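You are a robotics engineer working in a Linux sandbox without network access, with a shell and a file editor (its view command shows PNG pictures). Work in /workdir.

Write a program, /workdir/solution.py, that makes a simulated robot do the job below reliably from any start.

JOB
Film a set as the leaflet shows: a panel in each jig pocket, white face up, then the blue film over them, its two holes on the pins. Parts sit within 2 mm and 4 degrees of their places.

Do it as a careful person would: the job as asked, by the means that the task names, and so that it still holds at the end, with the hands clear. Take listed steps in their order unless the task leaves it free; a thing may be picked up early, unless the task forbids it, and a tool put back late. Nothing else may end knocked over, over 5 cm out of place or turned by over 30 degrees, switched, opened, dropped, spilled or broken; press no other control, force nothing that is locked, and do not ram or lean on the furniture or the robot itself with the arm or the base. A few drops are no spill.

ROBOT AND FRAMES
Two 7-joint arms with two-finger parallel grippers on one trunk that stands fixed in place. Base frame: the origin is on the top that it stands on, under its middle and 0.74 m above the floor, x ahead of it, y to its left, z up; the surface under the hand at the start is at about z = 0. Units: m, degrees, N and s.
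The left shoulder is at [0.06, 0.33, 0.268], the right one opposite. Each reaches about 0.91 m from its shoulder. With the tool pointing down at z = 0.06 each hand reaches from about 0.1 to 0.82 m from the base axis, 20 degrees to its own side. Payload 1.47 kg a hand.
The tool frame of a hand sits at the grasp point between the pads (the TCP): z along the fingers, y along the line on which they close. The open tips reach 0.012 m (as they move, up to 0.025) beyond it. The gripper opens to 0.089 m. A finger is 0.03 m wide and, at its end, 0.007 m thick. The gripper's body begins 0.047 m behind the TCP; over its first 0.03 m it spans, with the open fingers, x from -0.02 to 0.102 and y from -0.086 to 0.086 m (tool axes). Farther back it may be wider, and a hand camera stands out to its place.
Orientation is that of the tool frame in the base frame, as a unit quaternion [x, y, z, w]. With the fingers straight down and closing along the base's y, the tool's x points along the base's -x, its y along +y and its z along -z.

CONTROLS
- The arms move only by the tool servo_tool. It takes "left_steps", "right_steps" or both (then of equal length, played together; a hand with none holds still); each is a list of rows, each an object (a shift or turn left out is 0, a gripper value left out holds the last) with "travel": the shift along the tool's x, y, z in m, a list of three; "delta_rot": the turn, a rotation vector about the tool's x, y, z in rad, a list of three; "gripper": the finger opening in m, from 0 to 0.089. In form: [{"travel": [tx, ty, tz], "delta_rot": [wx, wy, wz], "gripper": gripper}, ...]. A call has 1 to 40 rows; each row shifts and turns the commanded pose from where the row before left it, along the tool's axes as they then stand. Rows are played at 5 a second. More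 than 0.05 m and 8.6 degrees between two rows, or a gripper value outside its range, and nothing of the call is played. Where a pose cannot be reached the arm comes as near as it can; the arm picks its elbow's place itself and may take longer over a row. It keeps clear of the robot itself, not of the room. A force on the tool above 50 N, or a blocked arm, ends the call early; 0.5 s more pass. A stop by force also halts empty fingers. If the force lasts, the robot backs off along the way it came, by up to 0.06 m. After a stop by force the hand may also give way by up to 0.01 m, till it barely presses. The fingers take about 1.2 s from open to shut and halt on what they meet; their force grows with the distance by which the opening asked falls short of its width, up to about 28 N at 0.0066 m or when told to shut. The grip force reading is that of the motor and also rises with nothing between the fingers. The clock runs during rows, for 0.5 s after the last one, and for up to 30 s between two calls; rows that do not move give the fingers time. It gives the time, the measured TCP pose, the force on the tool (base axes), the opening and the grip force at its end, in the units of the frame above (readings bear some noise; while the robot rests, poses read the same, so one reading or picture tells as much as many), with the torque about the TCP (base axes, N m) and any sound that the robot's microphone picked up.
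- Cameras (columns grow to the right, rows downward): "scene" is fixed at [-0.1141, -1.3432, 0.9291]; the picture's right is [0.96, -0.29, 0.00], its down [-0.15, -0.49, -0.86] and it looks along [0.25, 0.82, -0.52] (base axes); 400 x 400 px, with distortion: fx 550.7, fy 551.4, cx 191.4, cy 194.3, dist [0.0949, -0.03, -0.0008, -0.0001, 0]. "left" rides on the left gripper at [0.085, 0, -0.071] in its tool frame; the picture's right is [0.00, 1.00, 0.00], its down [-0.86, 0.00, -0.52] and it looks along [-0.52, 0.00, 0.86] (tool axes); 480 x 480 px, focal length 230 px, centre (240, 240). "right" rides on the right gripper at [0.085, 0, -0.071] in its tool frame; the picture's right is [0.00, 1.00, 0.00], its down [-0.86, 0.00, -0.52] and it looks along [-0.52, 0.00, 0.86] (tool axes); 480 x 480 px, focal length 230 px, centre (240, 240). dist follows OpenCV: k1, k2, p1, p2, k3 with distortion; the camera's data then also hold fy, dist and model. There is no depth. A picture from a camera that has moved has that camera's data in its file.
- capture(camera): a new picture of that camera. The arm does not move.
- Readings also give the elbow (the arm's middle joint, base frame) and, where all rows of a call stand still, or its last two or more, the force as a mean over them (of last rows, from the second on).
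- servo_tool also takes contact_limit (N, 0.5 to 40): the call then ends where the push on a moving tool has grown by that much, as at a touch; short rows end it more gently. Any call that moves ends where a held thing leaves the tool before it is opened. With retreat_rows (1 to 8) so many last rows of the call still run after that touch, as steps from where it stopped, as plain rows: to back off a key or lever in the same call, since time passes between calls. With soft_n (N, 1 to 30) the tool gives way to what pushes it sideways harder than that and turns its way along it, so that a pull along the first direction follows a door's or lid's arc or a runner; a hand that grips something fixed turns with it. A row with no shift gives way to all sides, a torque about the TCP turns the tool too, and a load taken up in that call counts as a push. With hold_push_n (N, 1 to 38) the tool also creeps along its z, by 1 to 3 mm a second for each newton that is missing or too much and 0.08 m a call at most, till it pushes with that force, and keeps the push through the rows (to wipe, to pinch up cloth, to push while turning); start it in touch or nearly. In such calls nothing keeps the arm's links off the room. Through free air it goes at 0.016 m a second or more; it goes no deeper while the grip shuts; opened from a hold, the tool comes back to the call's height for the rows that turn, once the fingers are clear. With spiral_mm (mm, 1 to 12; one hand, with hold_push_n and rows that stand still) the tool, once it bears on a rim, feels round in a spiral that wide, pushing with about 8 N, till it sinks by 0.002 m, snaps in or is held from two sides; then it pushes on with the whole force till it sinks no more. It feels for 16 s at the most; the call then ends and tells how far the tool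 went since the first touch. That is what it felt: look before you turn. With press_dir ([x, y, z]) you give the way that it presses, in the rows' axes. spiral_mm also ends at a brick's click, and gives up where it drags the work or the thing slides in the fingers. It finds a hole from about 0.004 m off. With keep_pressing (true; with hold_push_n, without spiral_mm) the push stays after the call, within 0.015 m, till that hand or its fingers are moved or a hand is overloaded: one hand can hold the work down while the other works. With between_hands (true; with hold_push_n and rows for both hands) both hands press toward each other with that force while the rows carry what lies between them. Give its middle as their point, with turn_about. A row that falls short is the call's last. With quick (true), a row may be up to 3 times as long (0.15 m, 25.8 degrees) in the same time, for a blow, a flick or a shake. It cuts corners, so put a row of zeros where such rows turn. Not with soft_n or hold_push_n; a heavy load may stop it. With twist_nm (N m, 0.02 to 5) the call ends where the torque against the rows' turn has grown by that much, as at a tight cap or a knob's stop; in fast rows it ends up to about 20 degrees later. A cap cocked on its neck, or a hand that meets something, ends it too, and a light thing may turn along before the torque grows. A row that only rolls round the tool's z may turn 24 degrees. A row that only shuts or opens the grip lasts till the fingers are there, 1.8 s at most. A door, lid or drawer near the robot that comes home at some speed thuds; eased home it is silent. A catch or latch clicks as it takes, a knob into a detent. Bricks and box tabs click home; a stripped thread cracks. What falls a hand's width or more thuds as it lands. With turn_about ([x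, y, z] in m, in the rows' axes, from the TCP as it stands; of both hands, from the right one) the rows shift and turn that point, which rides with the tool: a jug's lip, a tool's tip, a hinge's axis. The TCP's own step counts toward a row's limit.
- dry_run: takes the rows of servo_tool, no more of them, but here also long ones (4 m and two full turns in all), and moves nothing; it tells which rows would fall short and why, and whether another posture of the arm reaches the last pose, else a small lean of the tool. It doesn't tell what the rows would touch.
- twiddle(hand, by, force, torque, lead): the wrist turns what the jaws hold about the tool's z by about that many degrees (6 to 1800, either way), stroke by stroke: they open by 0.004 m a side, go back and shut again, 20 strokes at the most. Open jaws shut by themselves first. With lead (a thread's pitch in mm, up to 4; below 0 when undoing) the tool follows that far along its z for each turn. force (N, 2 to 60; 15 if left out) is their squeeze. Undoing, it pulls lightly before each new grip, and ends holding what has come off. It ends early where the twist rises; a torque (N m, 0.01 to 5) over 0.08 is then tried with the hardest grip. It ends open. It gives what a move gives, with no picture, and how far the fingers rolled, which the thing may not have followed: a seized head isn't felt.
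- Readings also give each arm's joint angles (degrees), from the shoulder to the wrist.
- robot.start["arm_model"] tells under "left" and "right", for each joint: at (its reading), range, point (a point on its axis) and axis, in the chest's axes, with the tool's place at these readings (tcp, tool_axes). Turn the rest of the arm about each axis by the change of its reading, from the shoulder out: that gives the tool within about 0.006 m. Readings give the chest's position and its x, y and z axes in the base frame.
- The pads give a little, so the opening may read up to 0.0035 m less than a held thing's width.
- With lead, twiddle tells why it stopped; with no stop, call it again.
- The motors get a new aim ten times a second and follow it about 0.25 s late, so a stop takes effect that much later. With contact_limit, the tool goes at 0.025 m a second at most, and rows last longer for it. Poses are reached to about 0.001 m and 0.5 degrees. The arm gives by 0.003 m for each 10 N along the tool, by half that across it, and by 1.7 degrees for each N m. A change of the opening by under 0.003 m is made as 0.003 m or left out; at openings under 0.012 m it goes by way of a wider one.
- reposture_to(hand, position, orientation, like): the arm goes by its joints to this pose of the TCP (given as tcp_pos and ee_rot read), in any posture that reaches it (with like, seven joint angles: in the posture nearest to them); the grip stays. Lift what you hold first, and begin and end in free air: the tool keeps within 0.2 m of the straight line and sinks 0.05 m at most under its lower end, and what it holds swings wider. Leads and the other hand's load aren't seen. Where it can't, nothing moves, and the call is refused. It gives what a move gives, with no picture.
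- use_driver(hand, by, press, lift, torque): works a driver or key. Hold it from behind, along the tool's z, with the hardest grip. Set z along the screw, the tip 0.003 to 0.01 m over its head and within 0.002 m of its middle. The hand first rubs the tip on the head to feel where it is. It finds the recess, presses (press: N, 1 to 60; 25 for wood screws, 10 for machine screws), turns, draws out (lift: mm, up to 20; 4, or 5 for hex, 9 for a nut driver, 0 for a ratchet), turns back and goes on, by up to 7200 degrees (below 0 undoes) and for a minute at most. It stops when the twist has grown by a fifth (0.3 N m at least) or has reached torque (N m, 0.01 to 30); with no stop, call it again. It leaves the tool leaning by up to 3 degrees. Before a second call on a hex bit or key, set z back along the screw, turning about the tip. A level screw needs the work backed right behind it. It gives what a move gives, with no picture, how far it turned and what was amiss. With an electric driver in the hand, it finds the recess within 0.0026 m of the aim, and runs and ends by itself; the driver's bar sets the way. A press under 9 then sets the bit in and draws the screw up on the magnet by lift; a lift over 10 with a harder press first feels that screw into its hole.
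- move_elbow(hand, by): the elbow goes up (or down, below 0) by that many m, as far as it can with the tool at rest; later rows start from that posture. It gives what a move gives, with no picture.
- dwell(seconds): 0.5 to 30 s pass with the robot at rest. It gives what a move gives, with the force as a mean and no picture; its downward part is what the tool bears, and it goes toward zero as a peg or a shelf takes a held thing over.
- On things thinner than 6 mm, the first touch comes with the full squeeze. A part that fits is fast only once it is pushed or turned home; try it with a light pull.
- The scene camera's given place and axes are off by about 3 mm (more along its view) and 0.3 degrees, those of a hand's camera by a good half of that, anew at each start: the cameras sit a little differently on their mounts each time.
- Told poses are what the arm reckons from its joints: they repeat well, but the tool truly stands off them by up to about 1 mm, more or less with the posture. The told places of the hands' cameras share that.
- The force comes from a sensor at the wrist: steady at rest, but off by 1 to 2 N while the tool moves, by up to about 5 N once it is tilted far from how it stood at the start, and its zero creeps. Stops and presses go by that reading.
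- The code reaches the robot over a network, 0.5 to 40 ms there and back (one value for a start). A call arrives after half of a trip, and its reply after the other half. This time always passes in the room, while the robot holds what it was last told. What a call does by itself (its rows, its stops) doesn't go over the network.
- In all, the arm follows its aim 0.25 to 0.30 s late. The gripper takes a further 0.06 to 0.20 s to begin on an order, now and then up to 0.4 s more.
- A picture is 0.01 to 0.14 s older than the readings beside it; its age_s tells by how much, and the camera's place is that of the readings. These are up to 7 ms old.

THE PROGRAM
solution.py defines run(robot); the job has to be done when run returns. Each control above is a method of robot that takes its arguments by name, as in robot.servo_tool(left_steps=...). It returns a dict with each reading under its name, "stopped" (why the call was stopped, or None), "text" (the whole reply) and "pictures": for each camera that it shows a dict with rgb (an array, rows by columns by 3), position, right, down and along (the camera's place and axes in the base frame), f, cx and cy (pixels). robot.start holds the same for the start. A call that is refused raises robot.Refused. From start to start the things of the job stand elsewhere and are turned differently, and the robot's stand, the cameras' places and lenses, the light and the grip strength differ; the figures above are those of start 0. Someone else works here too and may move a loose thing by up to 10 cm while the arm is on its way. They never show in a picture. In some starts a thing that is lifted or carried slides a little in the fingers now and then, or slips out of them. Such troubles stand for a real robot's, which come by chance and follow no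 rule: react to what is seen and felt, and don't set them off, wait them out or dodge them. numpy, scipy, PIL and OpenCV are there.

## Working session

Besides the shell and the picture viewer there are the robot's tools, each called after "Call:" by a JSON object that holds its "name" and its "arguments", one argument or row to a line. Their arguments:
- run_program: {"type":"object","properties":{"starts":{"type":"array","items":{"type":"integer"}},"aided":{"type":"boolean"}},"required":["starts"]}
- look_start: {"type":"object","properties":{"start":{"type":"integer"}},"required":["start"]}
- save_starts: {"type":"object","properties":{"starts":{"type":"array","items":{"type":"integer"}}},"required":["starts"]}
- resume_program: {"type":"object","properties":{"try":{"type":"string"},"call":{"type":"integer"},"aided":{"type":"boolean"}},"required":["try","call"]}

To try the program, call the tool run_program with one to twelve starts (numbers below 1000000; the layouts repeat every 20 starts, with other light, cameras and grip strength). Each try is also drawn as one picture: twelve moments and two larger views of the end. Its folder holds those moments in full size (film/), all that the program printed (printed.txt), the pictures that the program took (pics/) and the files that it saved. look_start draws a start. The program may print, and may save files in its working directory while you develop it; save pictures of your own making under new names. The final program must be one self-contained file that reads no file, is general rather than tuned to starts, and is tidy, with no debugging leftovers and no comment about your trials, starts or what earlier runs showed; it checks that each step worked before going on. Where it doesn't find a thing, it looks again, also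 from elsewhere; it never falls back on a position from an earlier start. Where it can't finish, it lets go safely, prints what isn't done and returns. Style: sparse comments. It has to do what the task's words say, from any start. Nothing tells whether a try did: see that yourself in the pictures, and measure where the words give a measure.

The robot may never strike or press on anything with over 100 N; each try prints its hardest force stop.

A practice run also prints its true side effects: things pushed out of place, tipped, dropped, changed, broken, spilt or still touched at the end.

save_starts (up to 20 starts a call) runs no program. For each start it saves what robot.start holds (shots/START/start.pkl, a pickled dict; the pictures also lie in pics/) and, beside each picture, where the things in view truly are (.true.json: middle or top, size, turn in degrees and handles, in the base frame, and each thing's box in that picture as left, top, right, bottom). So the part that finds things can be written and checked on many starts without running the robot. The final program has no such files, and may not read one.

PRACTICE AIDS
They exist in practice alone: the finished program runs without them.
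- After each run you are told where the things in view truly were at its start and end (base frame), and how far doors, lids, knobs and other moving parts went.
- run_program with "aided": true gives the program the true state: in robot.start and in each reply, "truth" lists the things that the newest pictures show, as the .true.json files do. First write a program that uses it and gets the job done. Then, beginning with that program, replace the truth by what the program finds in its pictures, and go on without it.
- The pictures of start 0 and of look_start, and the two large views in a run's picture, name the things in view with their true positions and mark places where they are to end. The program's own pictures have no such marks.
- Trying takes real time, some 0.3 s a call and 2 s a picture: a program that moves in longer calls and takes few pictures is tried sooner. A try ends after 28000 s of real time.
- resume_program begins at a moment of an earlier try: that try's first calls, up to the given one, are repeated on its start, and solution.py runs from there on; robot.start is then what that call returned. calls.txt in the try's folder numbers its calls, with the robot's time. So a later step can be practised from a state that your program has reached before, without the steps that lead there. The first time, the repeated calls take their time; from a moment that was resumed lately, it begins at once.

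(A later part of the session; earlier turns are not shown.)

```bash
cd /workdir; cat parts/view.py parts/jig.py parts/film.py
```

```text
"""Lays six light panels into the jig's pockets, then the blue film over them on the jig's pins."""
import itertools
from collections import namedtuple

import cv2
import numpy as np
from scipy.ndimage import gaussian_filter1d
from scipy.optimize import least_squares
from scipy.spatial.transform import Rotation as Rot

UP = np.array([0.0, 0.0, 1.0])
CAMERA_PLACE = np.array([0.085, 0.0, -0.071])
CAMERA_AXES = np.array([[0, 1, 0], [-0.8563, 0, -0.5165], [-0.5165, 0, 0.8563]])


def turn(yaw):
    return Rot.from_euler('z', yaw, degrees=True)


def down(yaw=0.0, pitch=0.0, roll=0.0):
    """Tool orientation with the fingers down; at yaw 0 the camera is on the robot's side."""
    return turn(yaw) * Rot.from_quat([0, 1, 0, 0]) * Rot.from_euler('YX', [pitch, roll], degrees=True)


def wrap(angle, period=360.0):
    return (angle + period / 2) % period - period / 2


def attitude(pose):
    """A pose is (x, y, z, yaw), with two tilts after that if the thing isn't level."""
    return Rot.from_euler('ZYX', [*pose[3:], 0, 0][:3], degrees=True)


def place(pose, points):
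    return attitude(pose).apply(points) + np.asarray(pose[:3])


def pose_of(position, rot):
    return np.concatenate([position, rot.as_euler('ZYX', degrees=True)])


def tip_reach(opening):
    """How far the fingertips stand out beyond the TCP."""
    return np.sqrt(0.0539 ** 2 - (opening / 2 - 0.0095) ** 2) - 0.0287


def box_corners(xs, ys, zs):
    return np.array([[x, y, z] for x in xs for y in ys for z in zs], float)


class View:
    """A hand camera's picture. `mount` is how far the camera truly sits off its told place, in its own axes."""

    def __init__(self, pic, tool, opening, mount):
        self.rgb = np.ascontiguousarray(pic['rgb'][:, :, :3])
        self.grey = self.rgb.min(axis=2).astype(np.float32)
        _, green, blue = cv2.split(cv2.GaussianBlur(self.rgb.astype(np.float32), (0, 0), 0.7))
        self.blue = np.clip((blue - green) / (blue + 10), 0.02, 0.18) / 0.16 - 0.125
        self.f, self.centre = pic['f'], np.array([pic['cx'], pic['cy']]) - 0.5
        self.axes = np.array([pic['right'], pic['down'], pic['along']], float)
        self.pos = pic['position'] + mount @ self.axes
        self.tcp, self.rot = tool
        self.free = self.unhidden(opening)

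    def project(self, points):
        local = (np.asarray(points) - self.pos) @ self.axes.T
        return self.centre + self.f * local[..., :2] / np.maximum(local[..., 2:], 1e-4)

    def ray(self, pixel):
        flat = (np.asarray(pixel, float) - self.centre) / self.f
        return np.concatenate([flat, np.ones_like(flat[..., :1])], axis=-1) @ self.axes

    def on_plane(self, pixel, z):
        ray = self.ray(pixel)
        return self.pos + ray * (z - self.pos[2]) / np.minimum(ray[..., 2:], -1e-3)

    def outline(self, points):
        """Mask of the pixels that the convex hull of some points covers."""
        mask = np.zeros(self.grey.shape, np.uint8)
        hull = cv2.convexHull(np.clip(self.project(points), -5000, 5000).round().astype(np.int32))
        return cv2.fillConvexPoly(mask, hull, 1) > 0

    def unhidden(self, opening):
        half, tip = opening / 2, tip_reach(opening)
        hidden = np.zeros(self.grey.shape, bool)
        hidden[392:] = True
        for side in (-1, 1):
            for ys, zs in (((half - 0.003, half + 0.010), (tip - 0.05, tip + 0.002)),
                           ((half - 0.003, half + 0.016), (tip - 0.05, tip - 0.015)),
                           ((half - 0.003, half + 0.024), (tip - 0.06, tip - 0.035)),
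                           ((half, 0.09), (tip - 0.075, tip - 0.055))):
                part = box_corners((-0.017, 0.018), side * np.array(ys), zs)
                hidden |= self.outline(self.tcp + self.rot.apply(part))
        return (~hidden).astype(np.float32)

    def sample(self, image, points):
        pixels = self.project(points).astype(np.float32)
        return cv2.remap(image, pixels[..., 0], pixels[..., 1], cv2.INTER_LINEAR)


class Grid:
    """A level raster in the base frame: rows run along its x, columns along its y."""

    def __init__(self, pose, half, cell):
        self.pose, self.cell = np.array(pose, float), cell
        self.middle = np.round(np.array(half) / cell)
        rows, cols = np.indices((2 * self.middle + 1).astype(int))
        self.points = self.at(rows.ravel(), cols.ravel()).reshape(*rows.shape, 3)

    def at(self, row, col):
        return place(self.pose, np.stack([row - self.middle[0], col - self.middle[1], 0 * row], axis=-1) * self.cell)


def edge_pixels(view, points, along):
    """Pixels of points on edges, and the picture's direction across each edge."""
    pixels = view.project(points)
    tangent = view.project(points + along * 0.001) - pixels
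    return pixels, tangent[:, ::-1] * [1, -1] / (np.linalg.norm(tangent, axis=1, keepdims=True) + 1e-9)


def find_edges(view, image, points, normals, reach, least, free=None):
    """Seeks a fall in brightness along each normal: which have one, its pixel and its direction there."""
    count = 31
    offsets = np.linspace(-reach, reach, count)
    lines = points[:, None] + normals[:, None] * offsets[None, :, None]
    along = np.cross(normals, UP)[:, None] * 0.0008
    profile = np.mean([view.sample(image, lines + k * along) for k in (-1, 0, 1)], axis=0)
    seen = view.sample(view.free if free is None else free, lines).min(axis=1) > 0.99
    fall = -gaussian_filter1d(profile, 1.5, axis=1, order=1, mode='nearest')
    peak = fall.argmax(axis=1)
    weight = np.maximum(fall - 0.5 * fall.max(axis=1, keepdims=True), 0) + 1e-9
    weight *= np.abs(np.arange(count) - peak[:, None]) <= 6
    found = points + normals * (weight @ offsets / weight.sum(axis=1))[:, None]
    good = seen & (peak > 1) & (peak < count - 2) & (profile[:, :4].mean(axis=1) - profile[:, -4:].mean(axis=1) > least)
    return good, *edge_pixels(view, found, np.cross(normals, UP))


def rectangle_edges(half_x, half_y, margin, spacing):
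    """Points along the four sides of a level rectangle, with their outward normals."""
    points, normals = [], []
    for axis, (out, length) in enumerate(((half_x, half_y), (half_y, half_x))):
        for side in (-1, 1):
            for s in np.linspace(margin - length, length - margin, int(2 * (length - margin) / spacing) + 1):
                point, normal = np.zeros(3), np.zeros(3)
                point[axis], point[1 - axis], normal[axis] = side * out, s, side
                points.append(point)
                normals.append(normal)
    return np.array(points), np.array(normals)


# The jig: x runs away from the robot, z from the table. Each pocket is two lipped blocks.
POCKETS = np.array([[x, y, 0.015] for x in (0.056, 0.0, -0.056) for y in (0.0465, -0.0465)])
PLATE_TOP, FLOOR, LIP = 0.006, 0.012, 0.0144
BLOCK = (0.0225, 0.014)
PANEL_WIDTH, PANEL_LENGTH, FACE = 0.038, 0.077, (0.0179, 0.0374)


def jig_edges():
    points, normals, tops = [], [], []
    for pocket in POCKETS:
        for side in (-1, 1):
            p, n = rectangle_edges(*BLOCK, 0.004, 0.004)
            points.append(p + [pocket[0], pocket[1] + side * 2 * BLOCK[1], 0])
            normals.append(n)
            tops.append(np.where(n[:, 1] == -side, FLOOR, LIP))
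    return np.concatenate(points), np.concatenate(normals), np.concatenate(tops)


def match(grid, image, seen, template):
    """Best correlation of a template with the seen part of a raster, and where its middle then lies."""
    def total(values, weights):
        return cv2.filter2D(values * seen, -1, weights.astype(np.float32), borderType=cv2.BORDER_CONSTANT)

    whole = np.ones_like(template)
    count = np.maximum(total(1, whole), 1)
    mean, level = total(image, whole) / count, total(1, template) / count
    spread = (total(image ** 2, whole) / count - mean ** 2) * (total(1, template ** 2) / count - level ** 2)
    score = (total(image, template) / count - mean * level) / np.sqrt(np.maximum(spread, 1e-4)) * count / whole.size
    row, col = np.unravel_index(score.argmax(), score.shape)
    return score[row, col], grid.at(row, col)


def mosaic(views, grid, channel):
    """Mean of a channel of some views on a raster, and where any of them sees it."""
    weights = [(view.sample(view.free, grid.points) > 0.99).astype(np.float32) for view in views]
    total = sum(view.sample(channel(view), grid.points) * w for view, w in zip(views, weights))
    return total / np.maximum(sum(weights), 1), np.minimum(sum(weights), 1)


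def spot_jig(view):
    """Rough pose of the jig from the pattern of its pale blocks, with the score of that pattern."""
    best = (-1, None)
    brightness = np.log(view.rgb[:, :, 2].astype(np.float32) + 20)
    u, v = np.meshgrid(np.arange(-44, 45) * 0.002, np.arange(-48, 49) * 0.002, indexing='ij')
    off_u, off_v = (np.abs(wrap(u, 0.056)), np.abs(np.abs(np.abs(v) - 0.0465) - 0.028))
    template = 1.0 * ((off_u < BLOCK[0]) & (off_v < BLOCK[1]))
    for yaw in sorted(range(-24, 25, 4), key=abs):
        grid = Grid((0.32, -0.03, FLOOR, yaw), (0.3, 0.45), 0.002)
        image, seen = mosaic([view], grid, lambda view: brightness)
        score, middle = match(grid, image, seen, template)
        if score > best[0]:
            best = (score, np.array([middle[0], middle[1], 0.0, yaw]))
    return best


def fit_jig(view, pose, reaches=(0.003, 0.002), hidden=None):
    """The jig's pose as this view has it, or None."""
    points, normals, tops = jig_edges()
    free = view.free if hidden is None else view.free * ~hidden
    pose = np.array(pose, float)
    for reach in reaches:
        outward = turn(pose[3]).apply(normals)
        facing = ((view.pos - place(pose, points)) * outward).sum(axis=1) > 0
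        points[:, 2] = np.where(facing, PLATE_TOP, tops)
        good, pixels, across = find_edges(view, view.grey, place(pose, points), outward, reach, 18, free)
        if min((good & (normals[:, axis] != 0)).sum() for axis in (0, 1)) < 15:
            return None
        fit = least_squares(lambda q: ((view.project(place(q, points)) - pixels) * across).sum(axis=1)[good],
                            pose, loss='cauchy', f_scale=0.4, x_scale=[0.001, 0.001, 0.001, 1])
        pose = fit.x
    return pose if np.median(np.abs(fit.fun)) < 0.6 and abs(pose[2]) < 0.008 else None


def spot_panels(view, middle, half):
    """Poses of the white panel faces in a patch of the table."""
    grid = Grid((middle[0], middle[1], POCKETS[0, 2], 0), half, 0.001)
    image, seen = mosaic([view], grid, lambda view: view.grey)
    found = []
    for level in (0.62, 0.8, 0.9):
        white = ((image > level * np.percentile(image[seen > 0], 99)) & (seen > 0)).astype(np.uint8)
        white = cv2.morphologyEx(white, cv2.MORPH_OPEN, np.ones((5, 5), np.uint8))
        for contour in cv2.findContours(white, cv2.RETR_EXTERNAL, cv2.CHAIN_APPROX_SIMPLE)[0]:
            (col, row), (width, length), angle = cv2.minAreaRect(contour)
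            if width > length:
                width, length, angle = length, width, angle + 90
            if 30 < width < 45 and 64 < length < 86 and cv2.contourArea(contour) > 0.85 * width * length:
                pose = np.append(grid.at(row, col), wrap(90 - angle, 180))
                if all(np.linalg.norm(pose[:2] - other[:2]) > 0.02 for other in found):
                    found.append(pose)
    return found


def face_edges(view, points, normals, along, reach):
    """The first step down in brightness on the way out over a panel's rim."""
    step, lag = np.linalg.norm(points.mean(axis=0) - view.pos) / view.f / 3, 8
    offsets = np.arange(-reach - lag * step, reach, step)
    lines = points[:, None] + normals[:, None] * offsets[None, :, None]
    profile = np.mean([view.sample(view.grey, lines + k * 3 * step * along[:, None]) for k in range(-3, 4)], axis=0) + 1
    margin = profile[:, lag:] / profile[:, :-lag] - 0.91
    first, rows = (margin < 0).argmax(axis=1), np.arange(len(points))
    before, after = margin[rows, first - 1], margin[rows, first]
    found = points + normals * (offsets[lag + first] + step * after / np.maximum(before - after, 1e-6))[:, None]
    return first > 0, *edge_pixels(view, found, along)


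def fit_face(view, pose, reaches, firm):
    """Pose of a panel's white face, or None; `firm` weighs the height given, per mm."""
    points, normals = rectangle_edges(*FACE, 0.004, 0.002)
    given = np.array([*pose, 0, 0][:6], float)
    q = np.append(given, 0.0)
    for reach in reaches:
        rot = attitude(q[:6])
        along = rot.apply(np.cross(normals, UP))
        good, pixels, across = face_edges(view, place(q[:6], points), rot.apply(normals), along, reach)
        if good.sum() < 30:
            return None

        def misfit(q):
            error = view.project(place(q[:6], points[good] + normals[good] * q[6])) - pixels[good]
            return np.concatenate([(error * across[good]).sum(axis=1),
                                   [(q[2] - given[2]) * 1000 * firm, q[6] * 3000], (q[4:6] - given[4:]) * 0.1])

        fit = least_squares(misfit, q, loss='soft_l1' if reach > 0.004 else 'cauchy', f_scale=0.5,
                            x_scale=[0.001, 0.001, 0.001, 1, 1, 1, 0.001])
        q = fit.x
    close = np.zeros(len(points), bool)
    close[good] = np.abs(fit.fun[:-4]) < 0.9
    sides = sorted(close[(normals == side).all(axis=1)].mean() for side in np.unique(normals, axis=0))
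    middle = view.sample(view.grey, place(q[:6], np.outer(np.linspace(-0.033, 0.033, 17), [0, 1, 0]))[None])[0]
    even = np.abs(np.diff(np.log(middle + 1))).max() < 0.3
    tilted = np.abs(q[4:6] - given[4:]).max() > 2.5
    return q[:6] if sides[0] > (0.55 if tilted else 0.25) and sides[1] > 0.4 and even else None


def fit_panel(view, pose, firm=0.15):
    """Seeks a panel close to a pose first, so that a pocket's rim isn't taken for its own."""
    fit = fit_face(view, pose, (0.003, 0.002, 0.0012), firm)
    return fit_face(view, pose, (0.011, 0.005, 0.003, 0.0015), firm) if fit is None else fit


# The film: it has the jig's axes when it lies right, with a tab and a hole at each end.
FILM = (0.080, 0.106)
HOLE = np.array([-0.056, 0.098, 0.0])
RING = 0.006
GLARE = 235
FLAP = np.array([0.008, -0.0055, 0.0])  # from a tab's foot to the middle of its grey flap on the film


def end_of(film, side):
    return np.append(place(film, [0, side * FILM[1], 0]), film[3])


def spot_film(views, middle, half):
    """Rough pose of the film, up to half a turn, and how well its shape matches. Glare moves between views."""
    best = (-1, None)
    grid = Grid((middle[0], middle[1], 0.005, 0), (half, half), 0.004)
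    seen = [view.sample(view.free, grid.points) > 0.99 for view in views]
    blue = np.max([view.sample(view.blue, grid.points) * free for view, free in zip(views, seen)], axis=0)
    u, v = np.meshgrid(*[np.arange(-38, 39) * 0.004] * 2, indexing='ij')
    for yaw in range(-90, 90, 4):
        cos, sin = np.cos(np.radians(yaw)), np.sin(np.radians(yaw))
        out = np.maximum(np.abs(cos * u + sin * v) - FILM[0], np.abs(cos * v - sin * u) - FILM[1])
        template = np.where(out < 0, 1.0, -1.0 * (out < 0.02)) / (out < 0).sum()
        score = cv2.filter2D(blue, -1, template, borderType=cv2.BORDER_CONSTANT)
        row, col = np.unravel_index(score.argmax(), score.shape)
        if score[row, col] > best[0]:
            best = (score[row, col], np.append(grid.at(row, col), yaw))
    return best


def fit_outline(views, pose, points, normals, reaches, firm):
    """Fits points of the film's rim to the ends of the blue. Gives the pose and which points agree with it."""
    given, pose = pose[2], np.array(pose, float)
    for reach in reaches:
        outward = attitude(pose).apply(normals)
        edges = [find_edges(view, view.blue, place(pose, points), outward, reach, 0.3) for view in views]

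        def errors(q):
            return [((view.project(place(q, points)) - pixels) * across).sum(axis=1) * good
                    for view, (good, pixels, across) in zip(views, edges)]

        pose = least_squares(lambda q: np.append(errors(q), (q[2] - given) * 1000 * firm), pose,
                             loss='soft_l1' if reach > 0.007 else 'cauchy', x_scale=[0.001, 0.001, 0.001, 1]).x
    return pose, np.any([good & (np.abs(error) < 2.5) for error, (good, _, _) in zip(errors(pose), edges)], axis=0)


def fit_end(views, end, side):
    """Pose of the foot of one tab, from the film's rim around it, or None."""
    points, normals = rectangle_edges(*FILM, 0.006, 0.003)
    points[:, 1] -= side * FILM[1]
    keep = (np.abs(points[:, 1]) < 0.06) & (np.abs(points[:, 0]) > 0.022)
    pose, agree = fit_outline(views, end, points[keep], normals[keep], (0.009, 0.005), 0.3)
    shares = [agree[normals[keep] @ way > 0.5].mean() for way in ([0, side, 0], [1, 0, 0], [-1, 0, 0])]
    return pose if shares[0] > 0.35 and max(shares[1:]) > 0.35 else None


def spot_flap(view, middle, yaw, side):
    """Where near a point a tab's grey flap makes a notch in the blue, or None."""
    u, v = np.meshgrid(np.arange(-44, 45) * 0.0005, np.arange(-20, 21) * 0.0005 * side, indexing='ij')
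    band = (v > -0.0055) & (v < 0.002)
    grid = Grid((*middle, yaw), (0.047, 0.04), 0.0005)
    film = view.sample(np.maximum(view.blue, (view.grey > GLARE) | (view.free < 1)), grid.points)
    flap, *around = [cv2.filter2D(film, -1, part / part.sum())[44:-44, 20:-20]
                     for part in (band & (np.abs(u) < 0.016), band & (u >= 0.016), band & (u <= -0.016), v <= -0.0055)]
    score = (np.mean(around, axis=0) + np.min(around, axis=0)) / 2 - flap
    row, col = np.unravel_index(score.argmax(), score.shape)
    return grid.at(row + 44, col + 20) if score[row, col] > 0.5 else None


def fit_flap(views, end, side):
    """Corrects a tab's foot by crossing the lines of sight to its flap, and tells if two views agree on it."""
    middle = place(end, FLAP * [1, side, 1])
    for _ in range(3):
        spots = [(view, spot_flap(view, middle, end[3], side)) for view in views]
        sights = [(view, (spot - view.pos) / np.linalg.norm(spot - view.pos))
                  for view, spot in spots if spot is not None][-2:]
        if not sights:
            return end, False
        across = [np.eye(3) - np.outer(ray, ray) for _, ray in sights]
        eyes = [plane @ view.pos for plane, (view, _) in zip(across, sights)]
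        middle = np.linalg.solve(sum(across) + 1e-5 * np.eye(3), sum(eyes) + 1e-5 * middle)
    agree = len(sights) == 2 and np.linalg.norm(across[0] @ middle - eyes[0]) < 0.002
    last = sights[-1][0]
    foot = last.on_plane(last.project(middle), max(middle[2], 0.001)) - turn(end[3]).apply(FLAP * [1, side, 1])
    plausible = np.linalg.norm(foot - end[:3]) < 0.04 and foot[2] < 0.045
    return (np.append(foot, end[3]), agree) if plausible else (end, False)


def ring_tones(view, centre, half):
    """Places near a point and, for a ring at each, the tones of its hole, of its six sectors and of their surround."""
    grid = Grid((*centre, 0), (half + 0.01, half + 0.01), 0.0005)
    image = view.sample(np.log(view.grey + 20), grid.points)
    u, v = np.meshgrid(*[np.arange(-20, 21) * 0.0005] * 2, indexing='ij')
    radius, sector = np.hypot(u, v), (np.arctan2(v, u) // (np.pi / 3)) % 6
    seen = view.sample(view.free, grid.points)[20:-20, 20:-20] > 0.99

    def tone(mask):
        return cv2.filter2D(image, -1, mask / mask.sum())[20:-20, 20:-20] * seen

    ring, around = [np.array([tone((radius > low) & (radius < high) & (sector == k)) for k in range(6)])
                    for low, high in ((0.0035, 0.0055), (0.0068, 0.009))]
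    return grid.points[20:-20, 20:-20], tone(radius < 0.0025), ring, around


def ring_contrast(view, centre):
    """How well a pale ring near a point stands out from blue all round it."""
    _, _, ring, around = ring_tones(view, centre, 0.009)
    return np.sort(ring - around, axis=0)[:3].mean(axis=0).max()


def read_film(views, rough):
    """The film's pose, with its holes' side told apart, or None."""
    film, agree = fit_outline(views, rough, *rectangle_edges(*FILM, 0.008, 0.005), (0.016, 0.008, 0.005), 0.3)
    turns = [film + [0, 0, 0, yaw] for yaw in (0, 180)]
    scores = [sum(max(ring_contrast(view, place(pose, HOLE * [1, side, 1])) for view in views) for side in (1, -1))
              for pose in turns]
    if agree.mean() < 0.4 or abs(scores[0] - scores[1]) < 0.15:
        return None
    film[3] = wrap(turns[int(scores[1] > scores[0])][3])
    return film


def fit_ring(view, centre):
    """Middle of the pale ring round a hole, its depth judged by its width; or None. Glare beside it is paler still."""
    places, hole, tones, around = ring_tones(view, centre, 0.014)
    open_tones = np.sort(tones, axis=0)[2:]  # a pin can hide two sectors
    score = np.minimum(open_tones[0] - hole, 0.5) + 0.5 * (tones - around).mean(axis=0) - np.ptp(open_tones, axis=0)
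    if score.max() < 0.4:
        return None
    angles = np.radians(np.arange(0, 360, 10))
    normals = np.stack([np.cos(angles), np.sin(angles), 0 * angles], axis=1)
    ring = np.append(places.reshape(-1, 3)[score.argmax()], 0.0)

    def rim(q):
        return q[:3] + RING * normals * [1 - q[3], 1, 1]

    for reach in (0.002, 0.0015):
        good, pixels, across = find_edges(view, view.grey, rim(ring), normals, reach, 15)
        glare, glare_pixels, _ = find_edges(view, -view.grey, rim(ring), normals, reach, 12)
        good, pixels[glare] = good | glare, glare_pixels[glare]
        if good.sum() < 23:
            return None
        fit = least_squares(lambda q: np.append(((view.project(rim(q)) - pixels) * across).sum(axis=1)[good],
                                                (q[2] - centre[2]) * 20),
                            ring, loss='cauchy', f_scale=0.3, x_scale=[0.001, 0.001, 0.001, 0.1])
        ring = fit.x
    return ring[:3] if np.median(np.abs(fit.fun)) < 0.22 and -0.08 < ring[3] < 0.12 else None
```

```bash
cd /workdir; cat parts/motion.py parts/rec.py parts/panels.py
```

```text
SHOULDER = {'left': np.array([0.06, 0.33]), 'right': np.array([0.06, -0.33])}
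SIDE = {'left': 1, 'right': -1}
OTHER = {'left': 'right', 'right': 'left'}
SHOULDER_HEIGHT = 0.268
FLANGE = 0.247  # from the TCP back to the wrist
WALL = 0.78
CLEAR = 0.31  # a hand this high passes over everything on the table


def excess(*terms):
    return sum(max(term, 0) ** 2 for term in terms)


def polar(hand, position):
    dx, dy = position[:2] - SHOULDER[hand]
    return np.hypot(dx, dy), np.degrees(np.arctan2(dy, dx))


def heading(rot):
    across = rot.apply([0, 1, 0])
    return np.degrees(np.arctan2(-across[0], across[1]))


def within_reach(hand, position, rot):
    """The position, drawn towards the shoulder as far as it takes to keep the arm bent."""
    out = position - rot.apply([0, 0, FLANGE]) - [*SHOULDER[hand], SHOULDER_HEIGHT]
    room = np.sqrt(0.68 ** 2 - out[2] ** 2) / np.linalg.norm(out[:2])
    return position - out * [1, 1, 0] * max(1 - room, 0)


def wrist(hand, position, yaw, near=0.0):
    """About what the last joint reads with the elbow up; past its range the elbow has to swing out."""
    return near + wrap(SIDE[hand] * (yaw - polar(hand, position)[1]) - 180 - near)


class Arms:
    """Moves the hands in the base frame, keeping track of the pose that each was last told."""

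    def __init__(self, robot):
        self.robot, self.state = robot, robot.start
        self.aim = {hand: self.pose(hand) for hand in SIDE}
        self.mount = {hand: np.zeros(3) for hand in SIDE}
        self.fence, self.leaflet = 0.3, None

    def keep_off_leaflet(self, jig):
        """The leaflet stands somewhere in a strip behind the jig."""
        self.fence, self.leaflet = jig[0] + 0.03, jig[:2] + [0.14, 0]

    def strain(self, hand, position, rot, near=0.0):
        """How awkward a pose is for the arm, and how close it comes to the columns, the leaflet or the wall."""
        radius = np.linalg.norm(position - rot.apply([0, 0, FLANGE]) - [*SHOULDER[hand], SHOULDER_HEIGHT])
        parts = position, position + rot.apply(CAMERA_PLACE)
        gap = min(min(excess(self.leaflet[0] - x, abs(y - self.leaflet[1]) - 0.33) ** 0.5, WALL - x)
                  for x, y, _ in parts)
        column = min(polar(owner, p)[0] for owner in SIDE for p in parts)
        return excess((0.26 - radius) / 0.025, (radius - 0.64) / 0.03, (0.1 - gap) / 0.06, (0.16 - column) / 0.012,
                      (abs(wrist(hand, position, heading(rot), near)) - 170) / 15)

    def reached(self, hand, position):
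        return np.linalg.norm(self.pose(hand)[0] - position) < 0.005

    def pose(self, hand):
        return np.array(self.state[hand + '_tcp_pos']), Rot.from_quat(self.state[hand + '_ee_rot'])

    def force(self, hand):
        return np.array(self.state[hand + '_force'])

    def opening(self, hand):
        return self.state[hand + '_gripper_width']

    def squeezes(self, hand):
        return self.state[hand + '_gripper_force'] > 4

    def look(self, hand):
        picture = self.robot.capture(camera=hand)['pictures'][hand]
        return View(picture, self.pose(hand), self.opening(hand), self.mount[hand])

    def look_down(self, hand, spot, height, yaw, pitch=0):
        """A picture from that height which has the spot well clear of the fingers."""
        rot = down(yaw, pitch)
        ray = rot.apply(np.array([0, -0.3, 1]) @ CAMERA_AXES)
        position = np.array([spot[0], spot[1], 0]) + ray * height / ray[2] - rot.apply(CAMERA_PLACE)
        self.swing(hand, within_reach(hand, position, rot), rot)
        return self.look(hand)

    def rows(self, hand, path):
        rows, (position, rot) = [], self.aim[hand]
        for next_position, next_rot in path:
            rows.append({'travel': rot.inv().apply(next_position - position).tolist(),
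                         'delta_rot': (rot.inv() * next_rot).as_rotvec().tolist()})
            position, rot = next_position, next_rot
        return rows

    def play(self, paths, **options):
        """Follows a list of close poses for one hand or both. False if it was stopped or fell far short."""
        for first in range(0, len(next(iter(paths.values()))), 40):
            parts = {hand: path[first:first + 40] for hand, path in paths.items()}
            steps = {hand + '_steps': self.rows(hand, part) for hand, part in parts.items()}
            self.state = self.robot.servo_tool(**steps, **options)
            for hand, part in parts.items():
                self.update_aim(hand, *part[-1])
            if self.state['stopped'] or any(self.strayed(hand, *part[-1]) for hand, part in parts.items()):
                return False
        return True

    def strayed(self, hand, position, rot):
        now, now_rot = self.pose(hand)
        return np.linalg.norm(now - position) > 0.01 or (now_rot.inv() * rot).magnitude() > 0.05

    def update_aim(self, hand, position, rot):
        now, now_rot = self.pose(hand)
        loaded = np.linalg.norm(self.force(hand)) > 2.5
        if self.state['stopped'] or self.strayed(hand, position, rot) or not (loaded or self.reached(hand, position)):
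            self.aim[hand] = now, now_rot
        else:
            gain = 0.0 if loaded else 0.5
            twist = (rot.inv() * now_rot).as_rotvec()
            self.aim[hand] = position + gain * (now - position), rot * Rot.from_rotvec(gain * twist)

    def line(self, goals, step=0.04, **options):
        """Moves one hand or both straight to (position, orientation)."""
        spans = {hand: (np.asarray(position) - self.aim[hand][0], (self.aim[hand][1].inv() * rot).as_rotvec())
                 for hand, (position, rot) in goals.items()}
        count = 1 + max(int(max(np.linalg.norm(shift) / step, np.linalg.norm(spin) / 0.13))
                        for shift, spin in spans.values())
        return self.play({hand: [(self.aim[hand][0] + shift * t, self.aim[hand][1] * Rot.from_rotvec(spin * t))
                                 for t in np.arange(1, count + 1) / count]
                          for hand, (shift, spin) in spans.items()}, **options)

    def go(self, hand, position, rot, step=0.04, **options):
        return self.line({hand: (position, rot)}, step, **options)

    def shift(self, hand, by, step=0.04, **options):
        return self.go(hand, self.aim[hand][0] + by, self.aim[hand][1], step, **options)

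    def rise(self, hand, height):
        position, rot = self.aim[hand]
        if position[2] < height - 0.003:
            self.go(hand, within_reach(hand, np.append(position[:2], height), rot), rot)

    def swing(self, hand, position, rot, step=0.04, near=None):
        """Moves round the shoulder and behind the fence, turning the way that the wrist has room for."""
        start, start_rot = self.aim[hand]
        joint = wrist(hand, start, heading(start_rot), self.state[hand + '_joint angles'][6])
        goal = wrist(hand, position, heading(rot), joint if near is None else near)
        if near is None and abs(goal) > 190:
            goal = wrap(goal)
        (r0, a0), (r1, a1) = polar(hand, start), polar(hand, position)
        spin = a1 - a0 + SIDE[hand] * (goal - joint)
        lean = (start_rot.inv() * turn(-spin) * rot).as_rotvec()
        t = np.linspace(0, 1, 400)[:, None]
        angle = np.radians(a0 + t * (a1 - a0))
        room = max(self.fence, start[0], position[0]) - SHOULDER[hand][0]
        radius = np.minimum(r0 + t * (r1 - r0), room / np.maximum(np.cos(angle), 0.01))
        points = np.hstack([SHOULDER[hand] + radius * np.hstack([np.cos(angle), np.sin(angle)]),
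                            start[2] + t * (position[2] - start[2])])
        effort = np.maximum(np.linalg.norm(np.diff(points, axis=0), axis=1) / step,
                            (np.radians(abs(spin)) + np.linalg.norm(lean)) / 399 / (3.2 * step)).cumsum()
        count = int(effort[-1]) + 1
        picks = np.minimum(np.searchsorted(effort, effort[-1] * np.arange(1, count + 1) / count) + 1, 399)
        return self.play({hand: [(points[i], turn(spin * t[i, 0]) * start_rot * Rot.from_rotvec(lean * t[i, 0]))
                                 for i in picks]})

    def settle(self, goals, within=0.0004, tries=5):
        """Repeats a move until the joints, which go in small jumps, leave the tools close to their poses."""
        for _ in range(tries):
            self.line(goals)
            if all(np.linalg.norm((self.pose(hand)[0] - goal[0])[:2]) <= within for hand, goal in goals.items()):
                break

    def pull(self, shifts):
        """One small step of a pull that gives way sideways; False if it was stopped."""
        goals = {hand: (self.aim[hand][0] + shift, self.aim[hand][1]) for hand, shift in shifts.items()}
        self.state = self.robot.servo_tool(**{hand + '_steps': self.rows(hand, [goal]) for hand, goal in goals.items()})
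        for hand, goal in goals.items():
            self.aim[hand] = self.pose(hand) if self.state['stopped'] else goal
        return not self.state['stopped']

    def grip(self, openings):
        steps = {hand + '_steps': [{'gripper': width}, {}] for hand, width in openings.items()}
        self.state = self.robot.servo_tool(**steps)

    def put_down(self):
        """Lowers whatever is held until it touches, and lets go."""
        self.aim = {hand: self.pose(hand) for hand in SIDE}
        held = [hand for hand in SIDE if self.squeezes(hand)]
        if held:
            goals = {hand: (np.append(self.aim[hand][0][:2], 0.02), self.aim[hand][1]) for hand in held}
            self.line(goals, 0.005, contact_limit=2.5)
            self.grip({hand: min(self.opening(hand) + 0.015, 0.089) for hand in held})
            for hand in held:
                self.shift(hand, UP * 0.04, 0.015)

    def make_room(self, hand, rot, height):
        """Parks the other hand and raises this one, above the leaflet if it has far to turn."""
        far = abs(wrap(heading(rot) - heading(self.aim[hand][1]))) > 50
        self.rise(hand, CLEAR if far else height)
        self.park(OTHER[hand])

    def park(self, hand):
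        position = np.array([0.22, 0.53 * SIDE[hand], CLEAR + 0.02])
        if np.linalg.norm(self.aim[hand][0] - position) < 0.01:
            return
        self.rise(hand, CLEAR if self.aim[hand][0][0] > self.fence else 0.15)
        self.swing(hand, position, down(SIDE[hand] * 90))
        try:
            self.state = self.robot.move_elbow(hand=hand, by=0.3)
        except self.robot.Refused:
            pass
        self.aim[hand] = self.pose(hand)


import pickle, sys
_count = [0]
def _rec(self, hand):
    reply = self.robot.capture(camera=hand)
    pic = reply['pictures'][hand]
    f = sys._getframe(1)
    if f.f_code.co_name == 'look_down': f = f.f_back
    name = f'v{_count[0]:03d}_{hand}_{f.f_code.co_name}'
    _count[0] += 1
    pickle.dump((pic, self.opening(hand), self.mount[hand].copy(), self.pose(hand)), open(name + '.pkl', 'wb'))
    log('  [view]', name, 't=%.0f' % self.state['clock'])
    return View(pic, self.pose(hand), self.opening(hand), self.mount[hand])
Arms.look = _rec
_play = Arms.play
def _p(self, paths, **options):
    ok = _play(self, paths, **options)
    for hand, path in paths.items():
        err = np.linalg.norm(self.pose(hand)[0] - path[-1][0]); rerr = np.degrees((self.pose(hand)[1].inv() * path[-1][1]).magnitude())
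        if (not ok and 'contact_limit' not in options) or (ok and (err > 0.004 or rerr > 2)):
            both('  [short]', hand, mm(path[-1][0]), round(err * 1000, 1), round(rerr, 1), (self.state['stopped'] or ' '.join(l[l.find('('):] for l in self.state['text'].split('\n') if 'out of reach' in l))[:90], self.state[hand + '_joint angles'])
    if not ok and 'contact_limit' in options and 'changed by as much' not in (self.state['stopped'] or ''): both('  [stop]', self.state['stopped'])
    return ok
Arms.play = _p
np.set_printoptions(suppress=True, precision=2, linewidth=200)
def mm(p): return None if p is None else np.array(p) * ([1000, 1000, 1000, 1, 1, 1][:len(p)])
_log = open('log.txt', 'w')
def log(*a): print(*a, file=_log, flush=True)
VIEWS = False
_n = [0]
def both(*a):
    _n[0] += 1; log(*a)
    if _n[0] <= 4: print(*a)


class Unfinished(Exception):
    """The job can't be carried on."""


Grip = namedtuple('Grip', 'hand yaw pitch width cost')
# Tilted, so that only the fingers' corners dip: they fit the gap in a pocket's side.
SIDE_GRIPS = [Grip(hand, yaw, pitch, PANEL_WIDTH, cost)
              for hand, yaw, pitch, cost in (('left', 90, 20, 0), ('left', -90, 20, 0.5), ('left', -90, 40, 2),
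                                             ('right', -90, 20, 3), ('right', 90, 20, 4))]
# Only for fetching a panel from a place that no side grip reaches.
END_GRIPS = [Grip(hand, yaw, 45, PANEL_LENGTH, 6) for hand in SIDE for yaw in (0, 180)]


def grip_on(panel, grip):
    rot = attitude(panel) * down(grip.yaw, grip.pitch)
    corner = place(panel, turn(grip.yaw).apply([0.00024 * (45 - grip.pitch), 0, -0.0065]))
    return corner - rot.apply([-0.015, 0, tip_reach(grip.width)]), rot


def tool_for(pose, held):
    rot = attitude(pose) * attitude(held).inv()
    return pose[:3] - rot.apply(held[:3]), rot


def sits_in(panel, jig, pocket, slack=1.0):
    if panel is None:
        return False
    off = attitude(jig).inv().apply(panel[:3] - place(jig, pocket))
    errors = np.abs([*off[:2], wrap(panel[3] - jig[3], 180), *panel[4:]])
    return (errors < slack * np.array([0.0012, 0.0013, 1.2, 2.0, 1.3])).all()


class Panels:
    """Puts a panel into each pocket, the far row first."""

    def __init__(self, arms, jig):
        self.arms, self.jig = arms, jig
        self.seated = [False] * len(POCKETS)
        self.misses = []

    def fill(self):
        """Ends with all panels seen seated. True if there was any to put in."""
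        loose = []
        for turns in range(24):
            loose = loose or self.survey()
            if all(self.seated):
                return turns > 0
            if not loose:
                break
            index = self.seated.index(False)
            pocket = np.append(place(self.jig, POCKETS[index]), self.jig[3])
            pick, grip = self.choose(loose, pocket)
            panel = loose.pop(pick)
            held = self.take(panel, grip)
            if held is None:
                self.misses.append((panel, grip))
            elif grip in END_GRIPS:
                lean = attitude(panel[:4]) * turn(grip.yaw)
                self.set_down(grip, held, np.append(panel[:3] + lean.apply([0.08, 0, 0]), panel[3]))
            elif self.carry(grip, held, pocket):
                self.seated[index] = self.seat(grip, held, POCKETS[index])
            else:
                self.misses += [(panel, grip)] * self.holds(grip)
                self.set_down(grip, held, panel[:4])
            if not self.seated[index] or all(self.seated):
                loose = []
        raise Unfinished(f'{self.seated.count(False)} of the pockets could not be filled')

    def choose(self, loose, pocket):
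        """Which panel to take for a pocket, and how. Those lying on the jig come first."""
        def cost(panel, grip):
            ends = [panel[:4]] + [pocket] * (grip in SIDE_GRIPS)
            missed = sum(other == grip and np.linalg.norm(where[:2] - panel[:2]) < 0.02 for where, other in self.misses)
            return grip.cost + 3 * missed + sum(self.arms.strain(grip.hand, *grip_on(pose, grip)) for pose in ends)

        def order(pick):
            distance = np.linalg.norm((loose[pick][:2] - pocket[:2]) * [2, 1])
            return distance + (grips[pick] in END_GRIPS) - 2 * (np.abs(loose[pick][:2] - self.jig[:2]).max() < 0.15)

        grips = [min(SIDE_GRIPS + END_GRIPS, key=lambda grip: cost(panel, grip)) for panel in loose]
        pick = min(range(len(loose)), key=order)
        log('choose', mm(loose[pick][:4]).round(), grips[pick], [round(float(cost(loose[pick], g)), 1) for g in SIDE_GRIPS + END_GRIPS])
        return pick, grips[pick]

    def survey(self):
        """Checks that the seated panels are still in, and gives the poses of the others."""
        arms = self.arms
        arms.make_room('left', down(90), 0.08)
        view = arms.look_down('left', self.jig, 0.21, 90, 10)
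        jig = self.seen_jig(view)
        fits = [fit_panel(view, np.append(place(jig, pocket), jig[3])) for pocket in POCKETS]
        self.seated = [done and sits_in(fit, jig, pocket, 2.2) for done, fit, pocket in zip(self.seated, fits, POCKETS)]
        taken = [fit for fit, done in zip(fits, self.seated) if done]
        loose = []

        def note(panels):
            for panel in panels:
                if panel is not None and all(np.linalg.norm(panel[:2] - other[:2]) > 0.015 for other in taken + loose):
                    loose.append(panel)

        note(fits + spot_panels(view, jig, (0.14, 0.16)))
        for offset, yaw in (((0, 0.26), 90), ((0, 0.12), 45), ((0, 0.38), 90), ((-0.1, 0.1), 135), ((0, -0.12), 90)):
            if len(taken) + len(loose) >= len(POCKETS):
                break
            spot = self.jig[:2] + offset
            note(spot_panels(arms.look_down('left', spot, 0.39, yaw), spot, (0.24, 0.24)))
        log('seated', self.seated, [mm(p[:4]).round() for p in loose])
        return loose

    def seen_jig(self, view, hidden=None):
        fit = fit_jig(view, self.jig, hidden=hidden)
        return fit if fit is not None and np.linalg.norm(fit[:2] - self.jig[:2]) < 0.003 else self.jig

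    def holds(self, grip):
        return bool(abs(self.arms.opening(grip.hand) - grip.width) < 0.0025 and self.arms.squeezes(grip.hand))

    def let_go(self, grip):
        self.arms.grip({grip.hand: grip.width + 0.009})
        self.arms.shift(grip.hand, UP * 0.028, 0.015)

    def take(self, panel, grip):
        """Lifts a panel. Gives its pose in the tool's frame, or None."""
        arms, hand = self.arms, grip.hand
        arms.make_room(hand, grip_on(panel, grip)[1], 0.06)
        if abs(arms.opening(hand) - grip.width - 0.009) > 0.003:
            arms.grip({hand: grip.width + 0.009})
        for _ in range(3):
            position, rot = grip_on(panel[:4], grip)
            position[2] = max(position[2], 0.037) + 0.026
            if arms.aim[hand][0][2] > 0.12:
                arms.swing(hand, np.append(position[:2], arms.aim[hand][0][2]), rot)
            arms.go(hand, position, rot)
            view = arms.look(hand)
            close = [p for p in spot_panels(view, panel, (0.07, 0.08)) if np.linalg.norm(p[:2] - panel[:2]) < 0.025]
            fits = (fit_panel(view, guess, firm=0.05) for guess in [panel] + close)
            fit = next((fit for fit in fits if fit is not None), None)
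            log('panel', mm(panel), '->', mm(fit))
            if fit is None or not arms.reached(hand, position):
                return None
            fit[3] = panel[3] + wrap(fit[3] - panel[3], 180)
            steady = np.linalg.norm(fit[:3] - panel[:3]) < 0.007 and abs(fit[3] - panel[3]) < 5
            panel = fit if np.abs(fit[4:]).max() > 2.5 else fit[:4]
            if steady:
                break
        position, rot = grip_on(panel, grip)
        arms.go(hand, position + UP * 0.011, rot)
        if arms.reached(hand, position + UP * 0.011):
            arms.go(hand, position, rot, 0.001, contact_limit=2.5)
        log('  down', mm(arms.pose(hand)[0] - position), arms.force(hand))
        if np.linalg.norm(arms.pose(hand)[0] - position) < 0.0055:
            arms.grip({hand: grip.width - 0.004})
        if not self.holds(grip):
            self.let_go(grip)
            return None
        position, rot = arms.pose(hand)
        held = pose_of(rot.inv().apply(panel[:3] - position), rot.inv() * attitude(panel))
        arms.shift(hand, UP * (max(0.042, panel[2] + 0.012) - panel[2]), 0.012)
        return held

    def carry(self, grip, held, pose):
        """Brings the held panel over a pose. True if it got there."""
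        position, rot = tool_for(pose, held)
        self.arms.swing(grip.hand, position + UP * 0.027, rot)
        if not self.holds(grip): both('  LOST')
        return self.holds(grip) and self.arms.reached(grip.hand, position + UP * 0.027)

    def set_down(self, grip, held, pose):
        if self.holds(grip):
            self.carry(grip, held, pose)
        if self.holds(grip):
            self.arms.shift(grip.hand, -UP * 0.045, 0.002, contact_limit=2.0)
        self.let_go(grip)

    def seat(self, grip, held, pocket):
        """Centres the held panel over a pocket, lowers it till it touches and lets go. True if it then sits."""
        arms, jig, hand = self.arms, self.jig, grip.hand
        for height in (0.027, 0.006, 0.006, 0.006):
            position, rot = tool_for(np.append(place(jig, pocket), jig[3]), held)
            if height < 0.01:
                arms.settle({hand: (position + UP * height, rot)}, 0.0005, 4)
            if not self.holds(grip):
                both('  LOST')
                self.let_go(grip)
                return False
            view = arms.look(hand)
            panel = fit_panel(view, pose_of(view.tcp + view.rot.apply(held[:3]), view.rot * attitude(held)), firm=0.3)
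            if panel is None:
                both('  no fit in hand')
                continue
            hidden = view.outline(place(panel, box_corners((-0.022, 0.022), (-0.042, 0.042), (0, -0.003))))
            jig = self.seen_jig(view, hidden)
            held = pose_of(view.rot.inv().apply(panel[:3] - view.tcp), view.rot.inv() * attitude(panel))
            off = panel[:2] - place(jig, pocket)[:2]
            log('  held', mm(held), 'off', mm(off), panel[3:] , 'jig', mm(jig))
            if height < 0.01 and np.abs(off).max() < 0.0007 and abs(panel[3] - jig[3]) < 0.7:
                break
        arms.go(hand, position - UP * 0.003, rot, 0.0005, contact_limit=2.0)
        log('  touch', mm(arms.pose(hand)[0] - position))
        self.let_go(grip)
        if self.sees_seated(hand, pocket):
            return True
        arms.shift(hand, UP * 0.012 + turn(grip.yaw).apply([0.02, 0, 0]))
        return self.sees_seated(hand, pocket)

    def sees_seated(self, hand, pocket):
        view = self.arms.look(hand)
        jig = self.seen_jig(view)
        panel = fit_panel(view, np.append(place(jig, pocket), jig[3]))
        log('  placed', None if panel is None else (mm(panel[:3] - place(jig, pocket)), panel[3:]), sits_in(panel, jig, pocket))
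        return sits_in(panel, jig, pocket)
```

```bash
cd /workdir; cat dev.py ls.sh t16.py t23.py t19.py; ls runs | tail -20; ls runs/060_start68 | head
```

```text
import pickle,cv2,glob,numpy as np,json
from mont import mont
def L(run,n):
    return pickle.load(open(f'runs/{run}/{n}.pkl','rb'))[0]
def proj(pic,P):
    d=np.asarray(P,float)-pic['position']
    z=d@pic['along']
    return np.stack([pic['cx']+pic['f']*(d@pic['right'])/z,pic['cy']+pic['f']*(d@pic['down'])/z],-1)
def ortho(pic,x0,x1,y0,y1,z,res,grid=0.01):
    xs=np.arange(x1,x0,-res); ys=np.arange(y1,y0,-res)
    X,Y=np.meshgrid(xs,ys,indexing='ij')
    uv=proj(pic,np.stack([X,Y,np.full_like(X,z)],-1)).astype(np.float32)
    im=cv2.remap(np.ascontiguousarray(pic['rgb'][:,:,::-1]),uv[...,0]-.5,uv[...,1]-.5,cv2.INTER_CUBIC)
    if grid:
        for x in np.arange(np.ceil(x0/grid)*grid,x1,grid):
            r=int(round((x1-x)/res)); cv2.line(im,(0,r),(12,r),(0,255,255),1); cv2.putText(im,f'{x*1000:.0f}',(14,r+4),0,.35,(0,255,255))
            for y in np.arange(np.ceil(y0/grid)*grid,y1,grid):
                c=int(round((y1-y)/res)); im[max(r-1,0):r+1,max(c-1,0):c+1]=(0,0,255)
        for y in np.arange(np.ceil(y0/grid)*grid,y1,grid):
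            c=int(round((y1-y)/res)); cv2.line(im,(c,0),(c,12),(0,255,255),1); cv2.putText(im,f'{y*1000:.0f}',(c-10,24),0,.35,(0,255,255))
    return im
from lib import *
np.set_printoptions(suppress=True, precision=2, linewidth=200)
def V(run,n,m=None):
    d=glob.glob(f'runs/{run:03d}_*')[0] if isinstance(run,int) else 'runs/'+run
    t=pickle.load(open(glob.glob(f'{d}/v{n:03d}*.pkl')[0],'rb'))
    R=Rot.from_matrix(np.array([t[0]['right'],t[0]['down'],t[0]['along']]).T@CAMERA_AXES)
    return View(t[0],t[3] if len(t)>3 else (t[0]['position']-R.apply(CAMERA_PLACE),R),t[1],m if m is not None else t[2] if len(t)>2 else np.zeros(3))
def mm(p): return None if p is None else np.array(p) * ([1000, 1000, 1000, 1,1,1][:len(p)])
JIG={0:(.35,-.17),1:(.35,-.02),2:(.35,-.07),3:(.35,-.17),4:(.35,.13),5:(.35,-.17),6:(.35,-.02),7:(.35,.13),8:(.3,-.22),9:(.3,-.07),10:(.3,-.12),11:(.35,.03),12:(.35,-.17),13:(.35,.03),14:(.25,-.02),15:(.35,-.07),16:(.35,.03),17:(.3,-.12),18:(.35,-.17),19:(.25,-.07)}
def film_truth(s):
    t=[t for t in json.load(open(f'shots/{s%20}/pics/000_scene.true.json'))['things'] if t['name']=='blue tabbed film'][0]
    return np.array([t['centre'][0],t['centre'][1],0,wrap(t['yaw']+90)])
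def SV(s,n): return V(f'{11 if s<30 else 12:03d}_start{s}',n)
for d in runs/$1_*; do echo "== $d"; grep -v "view\|short\|^panel\|held\|touch \|placed\|choose\|  down\|  lay \|^cal\|^mount\|^pin\|^seated\|^jig\|  end\|  lift\|^end" $d/log.txt | cut -c1-${2:-130} | head -${3:-16}; done
import pickle, re
from dev import *
import lib_old
# final checks and film readings on recorded pictures: old against new
n_old = n_new = n = 0; worst = []
for d in sorted(glob.glob('runs/0[45]*_*')):
    if not glob.glob(d + '/state.pkl'): continue
    _, jig, pins = pickle.load(open(d + '/state.pkl', 'rb'))
    for f in sorted(glob.glob(d + '/v*on_pins.pkl')):
        v = V(d[5:], int(re.search(r'/v(\d+)', f)[1]))
        for side in (1, -1):
            pin = place(jig, HOLE * [1, side, 1] + [0, 0, 0.0155])
            r = [None if r is None else round(float(np.linalg.norm(v.on_plane(v.project(r[:3]), pin[2]) - pin)) * 1000, 1) for r in (lib_old.fit_ring(v, pin), fit_ring(v, pin))]
            n += 1; n_old += r[0] is not None; n_new += r[1] is not None
            if None in r or abs(r[0] - r[1]) > 0.3 or r[1] > 1.8: print(f, side, r, round(float(ring_contrast(v, pin)) - float(lib_old.spot_ring(v, pin, 0.009)[0]), 5))
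print(n, n_old, n_new)
import re, glob, numpy as np
np.set_printoptions(suppress=True, precision=2, linewidth=200)
out = {'left': [], 'right': []}
for f in sorted(glob.glob('runs/05[3-9]_*/log.txt') + glob.glob('runs/06*/log.txt')):
    rows = {'left': [], 'right': []}; n = 0
    for l in open(f):
        m = re.match(r'  lay (\d+) (\w+) ([\d.]+) \(array\(\[(.*?)\]\), (.*?)\) \[(.*?)\]', l)
        if m:
            r = [*map(float, m[4].split(',')), *map(float, m[6].split())]; n = max(n, int(m[1]))
            if r[2] < 20.5: rows[m[2]].append(r)
    for h in rows:
        if rows[h]: out[h].append(np.mean(rows[h], axis=0))
    if n > 16: print(f, n, {h: np.mean(rows[h], axis=0) for h in rows if rows[h]})
for h in out:
    a = np.array(out[h]); print(h, len(a), 'mean', a.mean(axis=0), 'sd', a.std(axis=0), 'min', a.min(axis=0)[:2], 'max', a.max(axis=0)[:2])
import pickle, re, sys
from dev import *
ims = []
for d in [glob.glob(f'runs/{r}')[0] for r in sys.argv[1:]]:
    _, jig, pins = pickle.load(open(d + '/state.pkl', 'rb'))
    f = sorted(glob.glob(d + '/v*on_pins.pkl'))[-1]
    v = V(d[5:], int(re.search(r'/v(\d+)', f)[1]))
    g = Grid((*jig[:2], 0.0152, jig[3]), (0.095, 0.12), 0.0005)
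    im = np.dstack([v.sample(v.rgb[:, :, k].copy(), g.points) for k in (2, 1, 0)])
    for p in POCKETS:
        for sx in (-1, 1):
            for sy in (-1, 1):
                c = g.middle + (p[:2] + [sx * FACE[0], sy * FACE[1]]) / g.cell
                cv2.circle(im, (int(round(c[1])), int(round(c[0]))), 1, (0, 0, 255), -1)
    im = np.ascontiguousarray(im[::-1, ::-1]); cv2.putText(im, d[5:], (5, 15), 0, .5, (0, 255, 255)); ims.append(im)
while len(ims) % 3: ims.append(0 * ims[0])
cv2.imwrite('v/a.png', np.vstack([np.hstack(ims[i:i + 3]) for i in range(0, len(ims), 3)]))
059_start52
059_start53
059_start54
059_start55
059_start56
059_start57
059_start58
059_start59
060_start60
060_start61
060_start62
060_start63
060_start64
060_start65
060_start66
060_start67
060_start68
060_start69
060_start70
060_start71
calls.txt
film
film.png
log.txt
pics
printed.txt
solution.py
state.pkl
v000_left_find_jig.pkl
v001_right_locate.pkl
```

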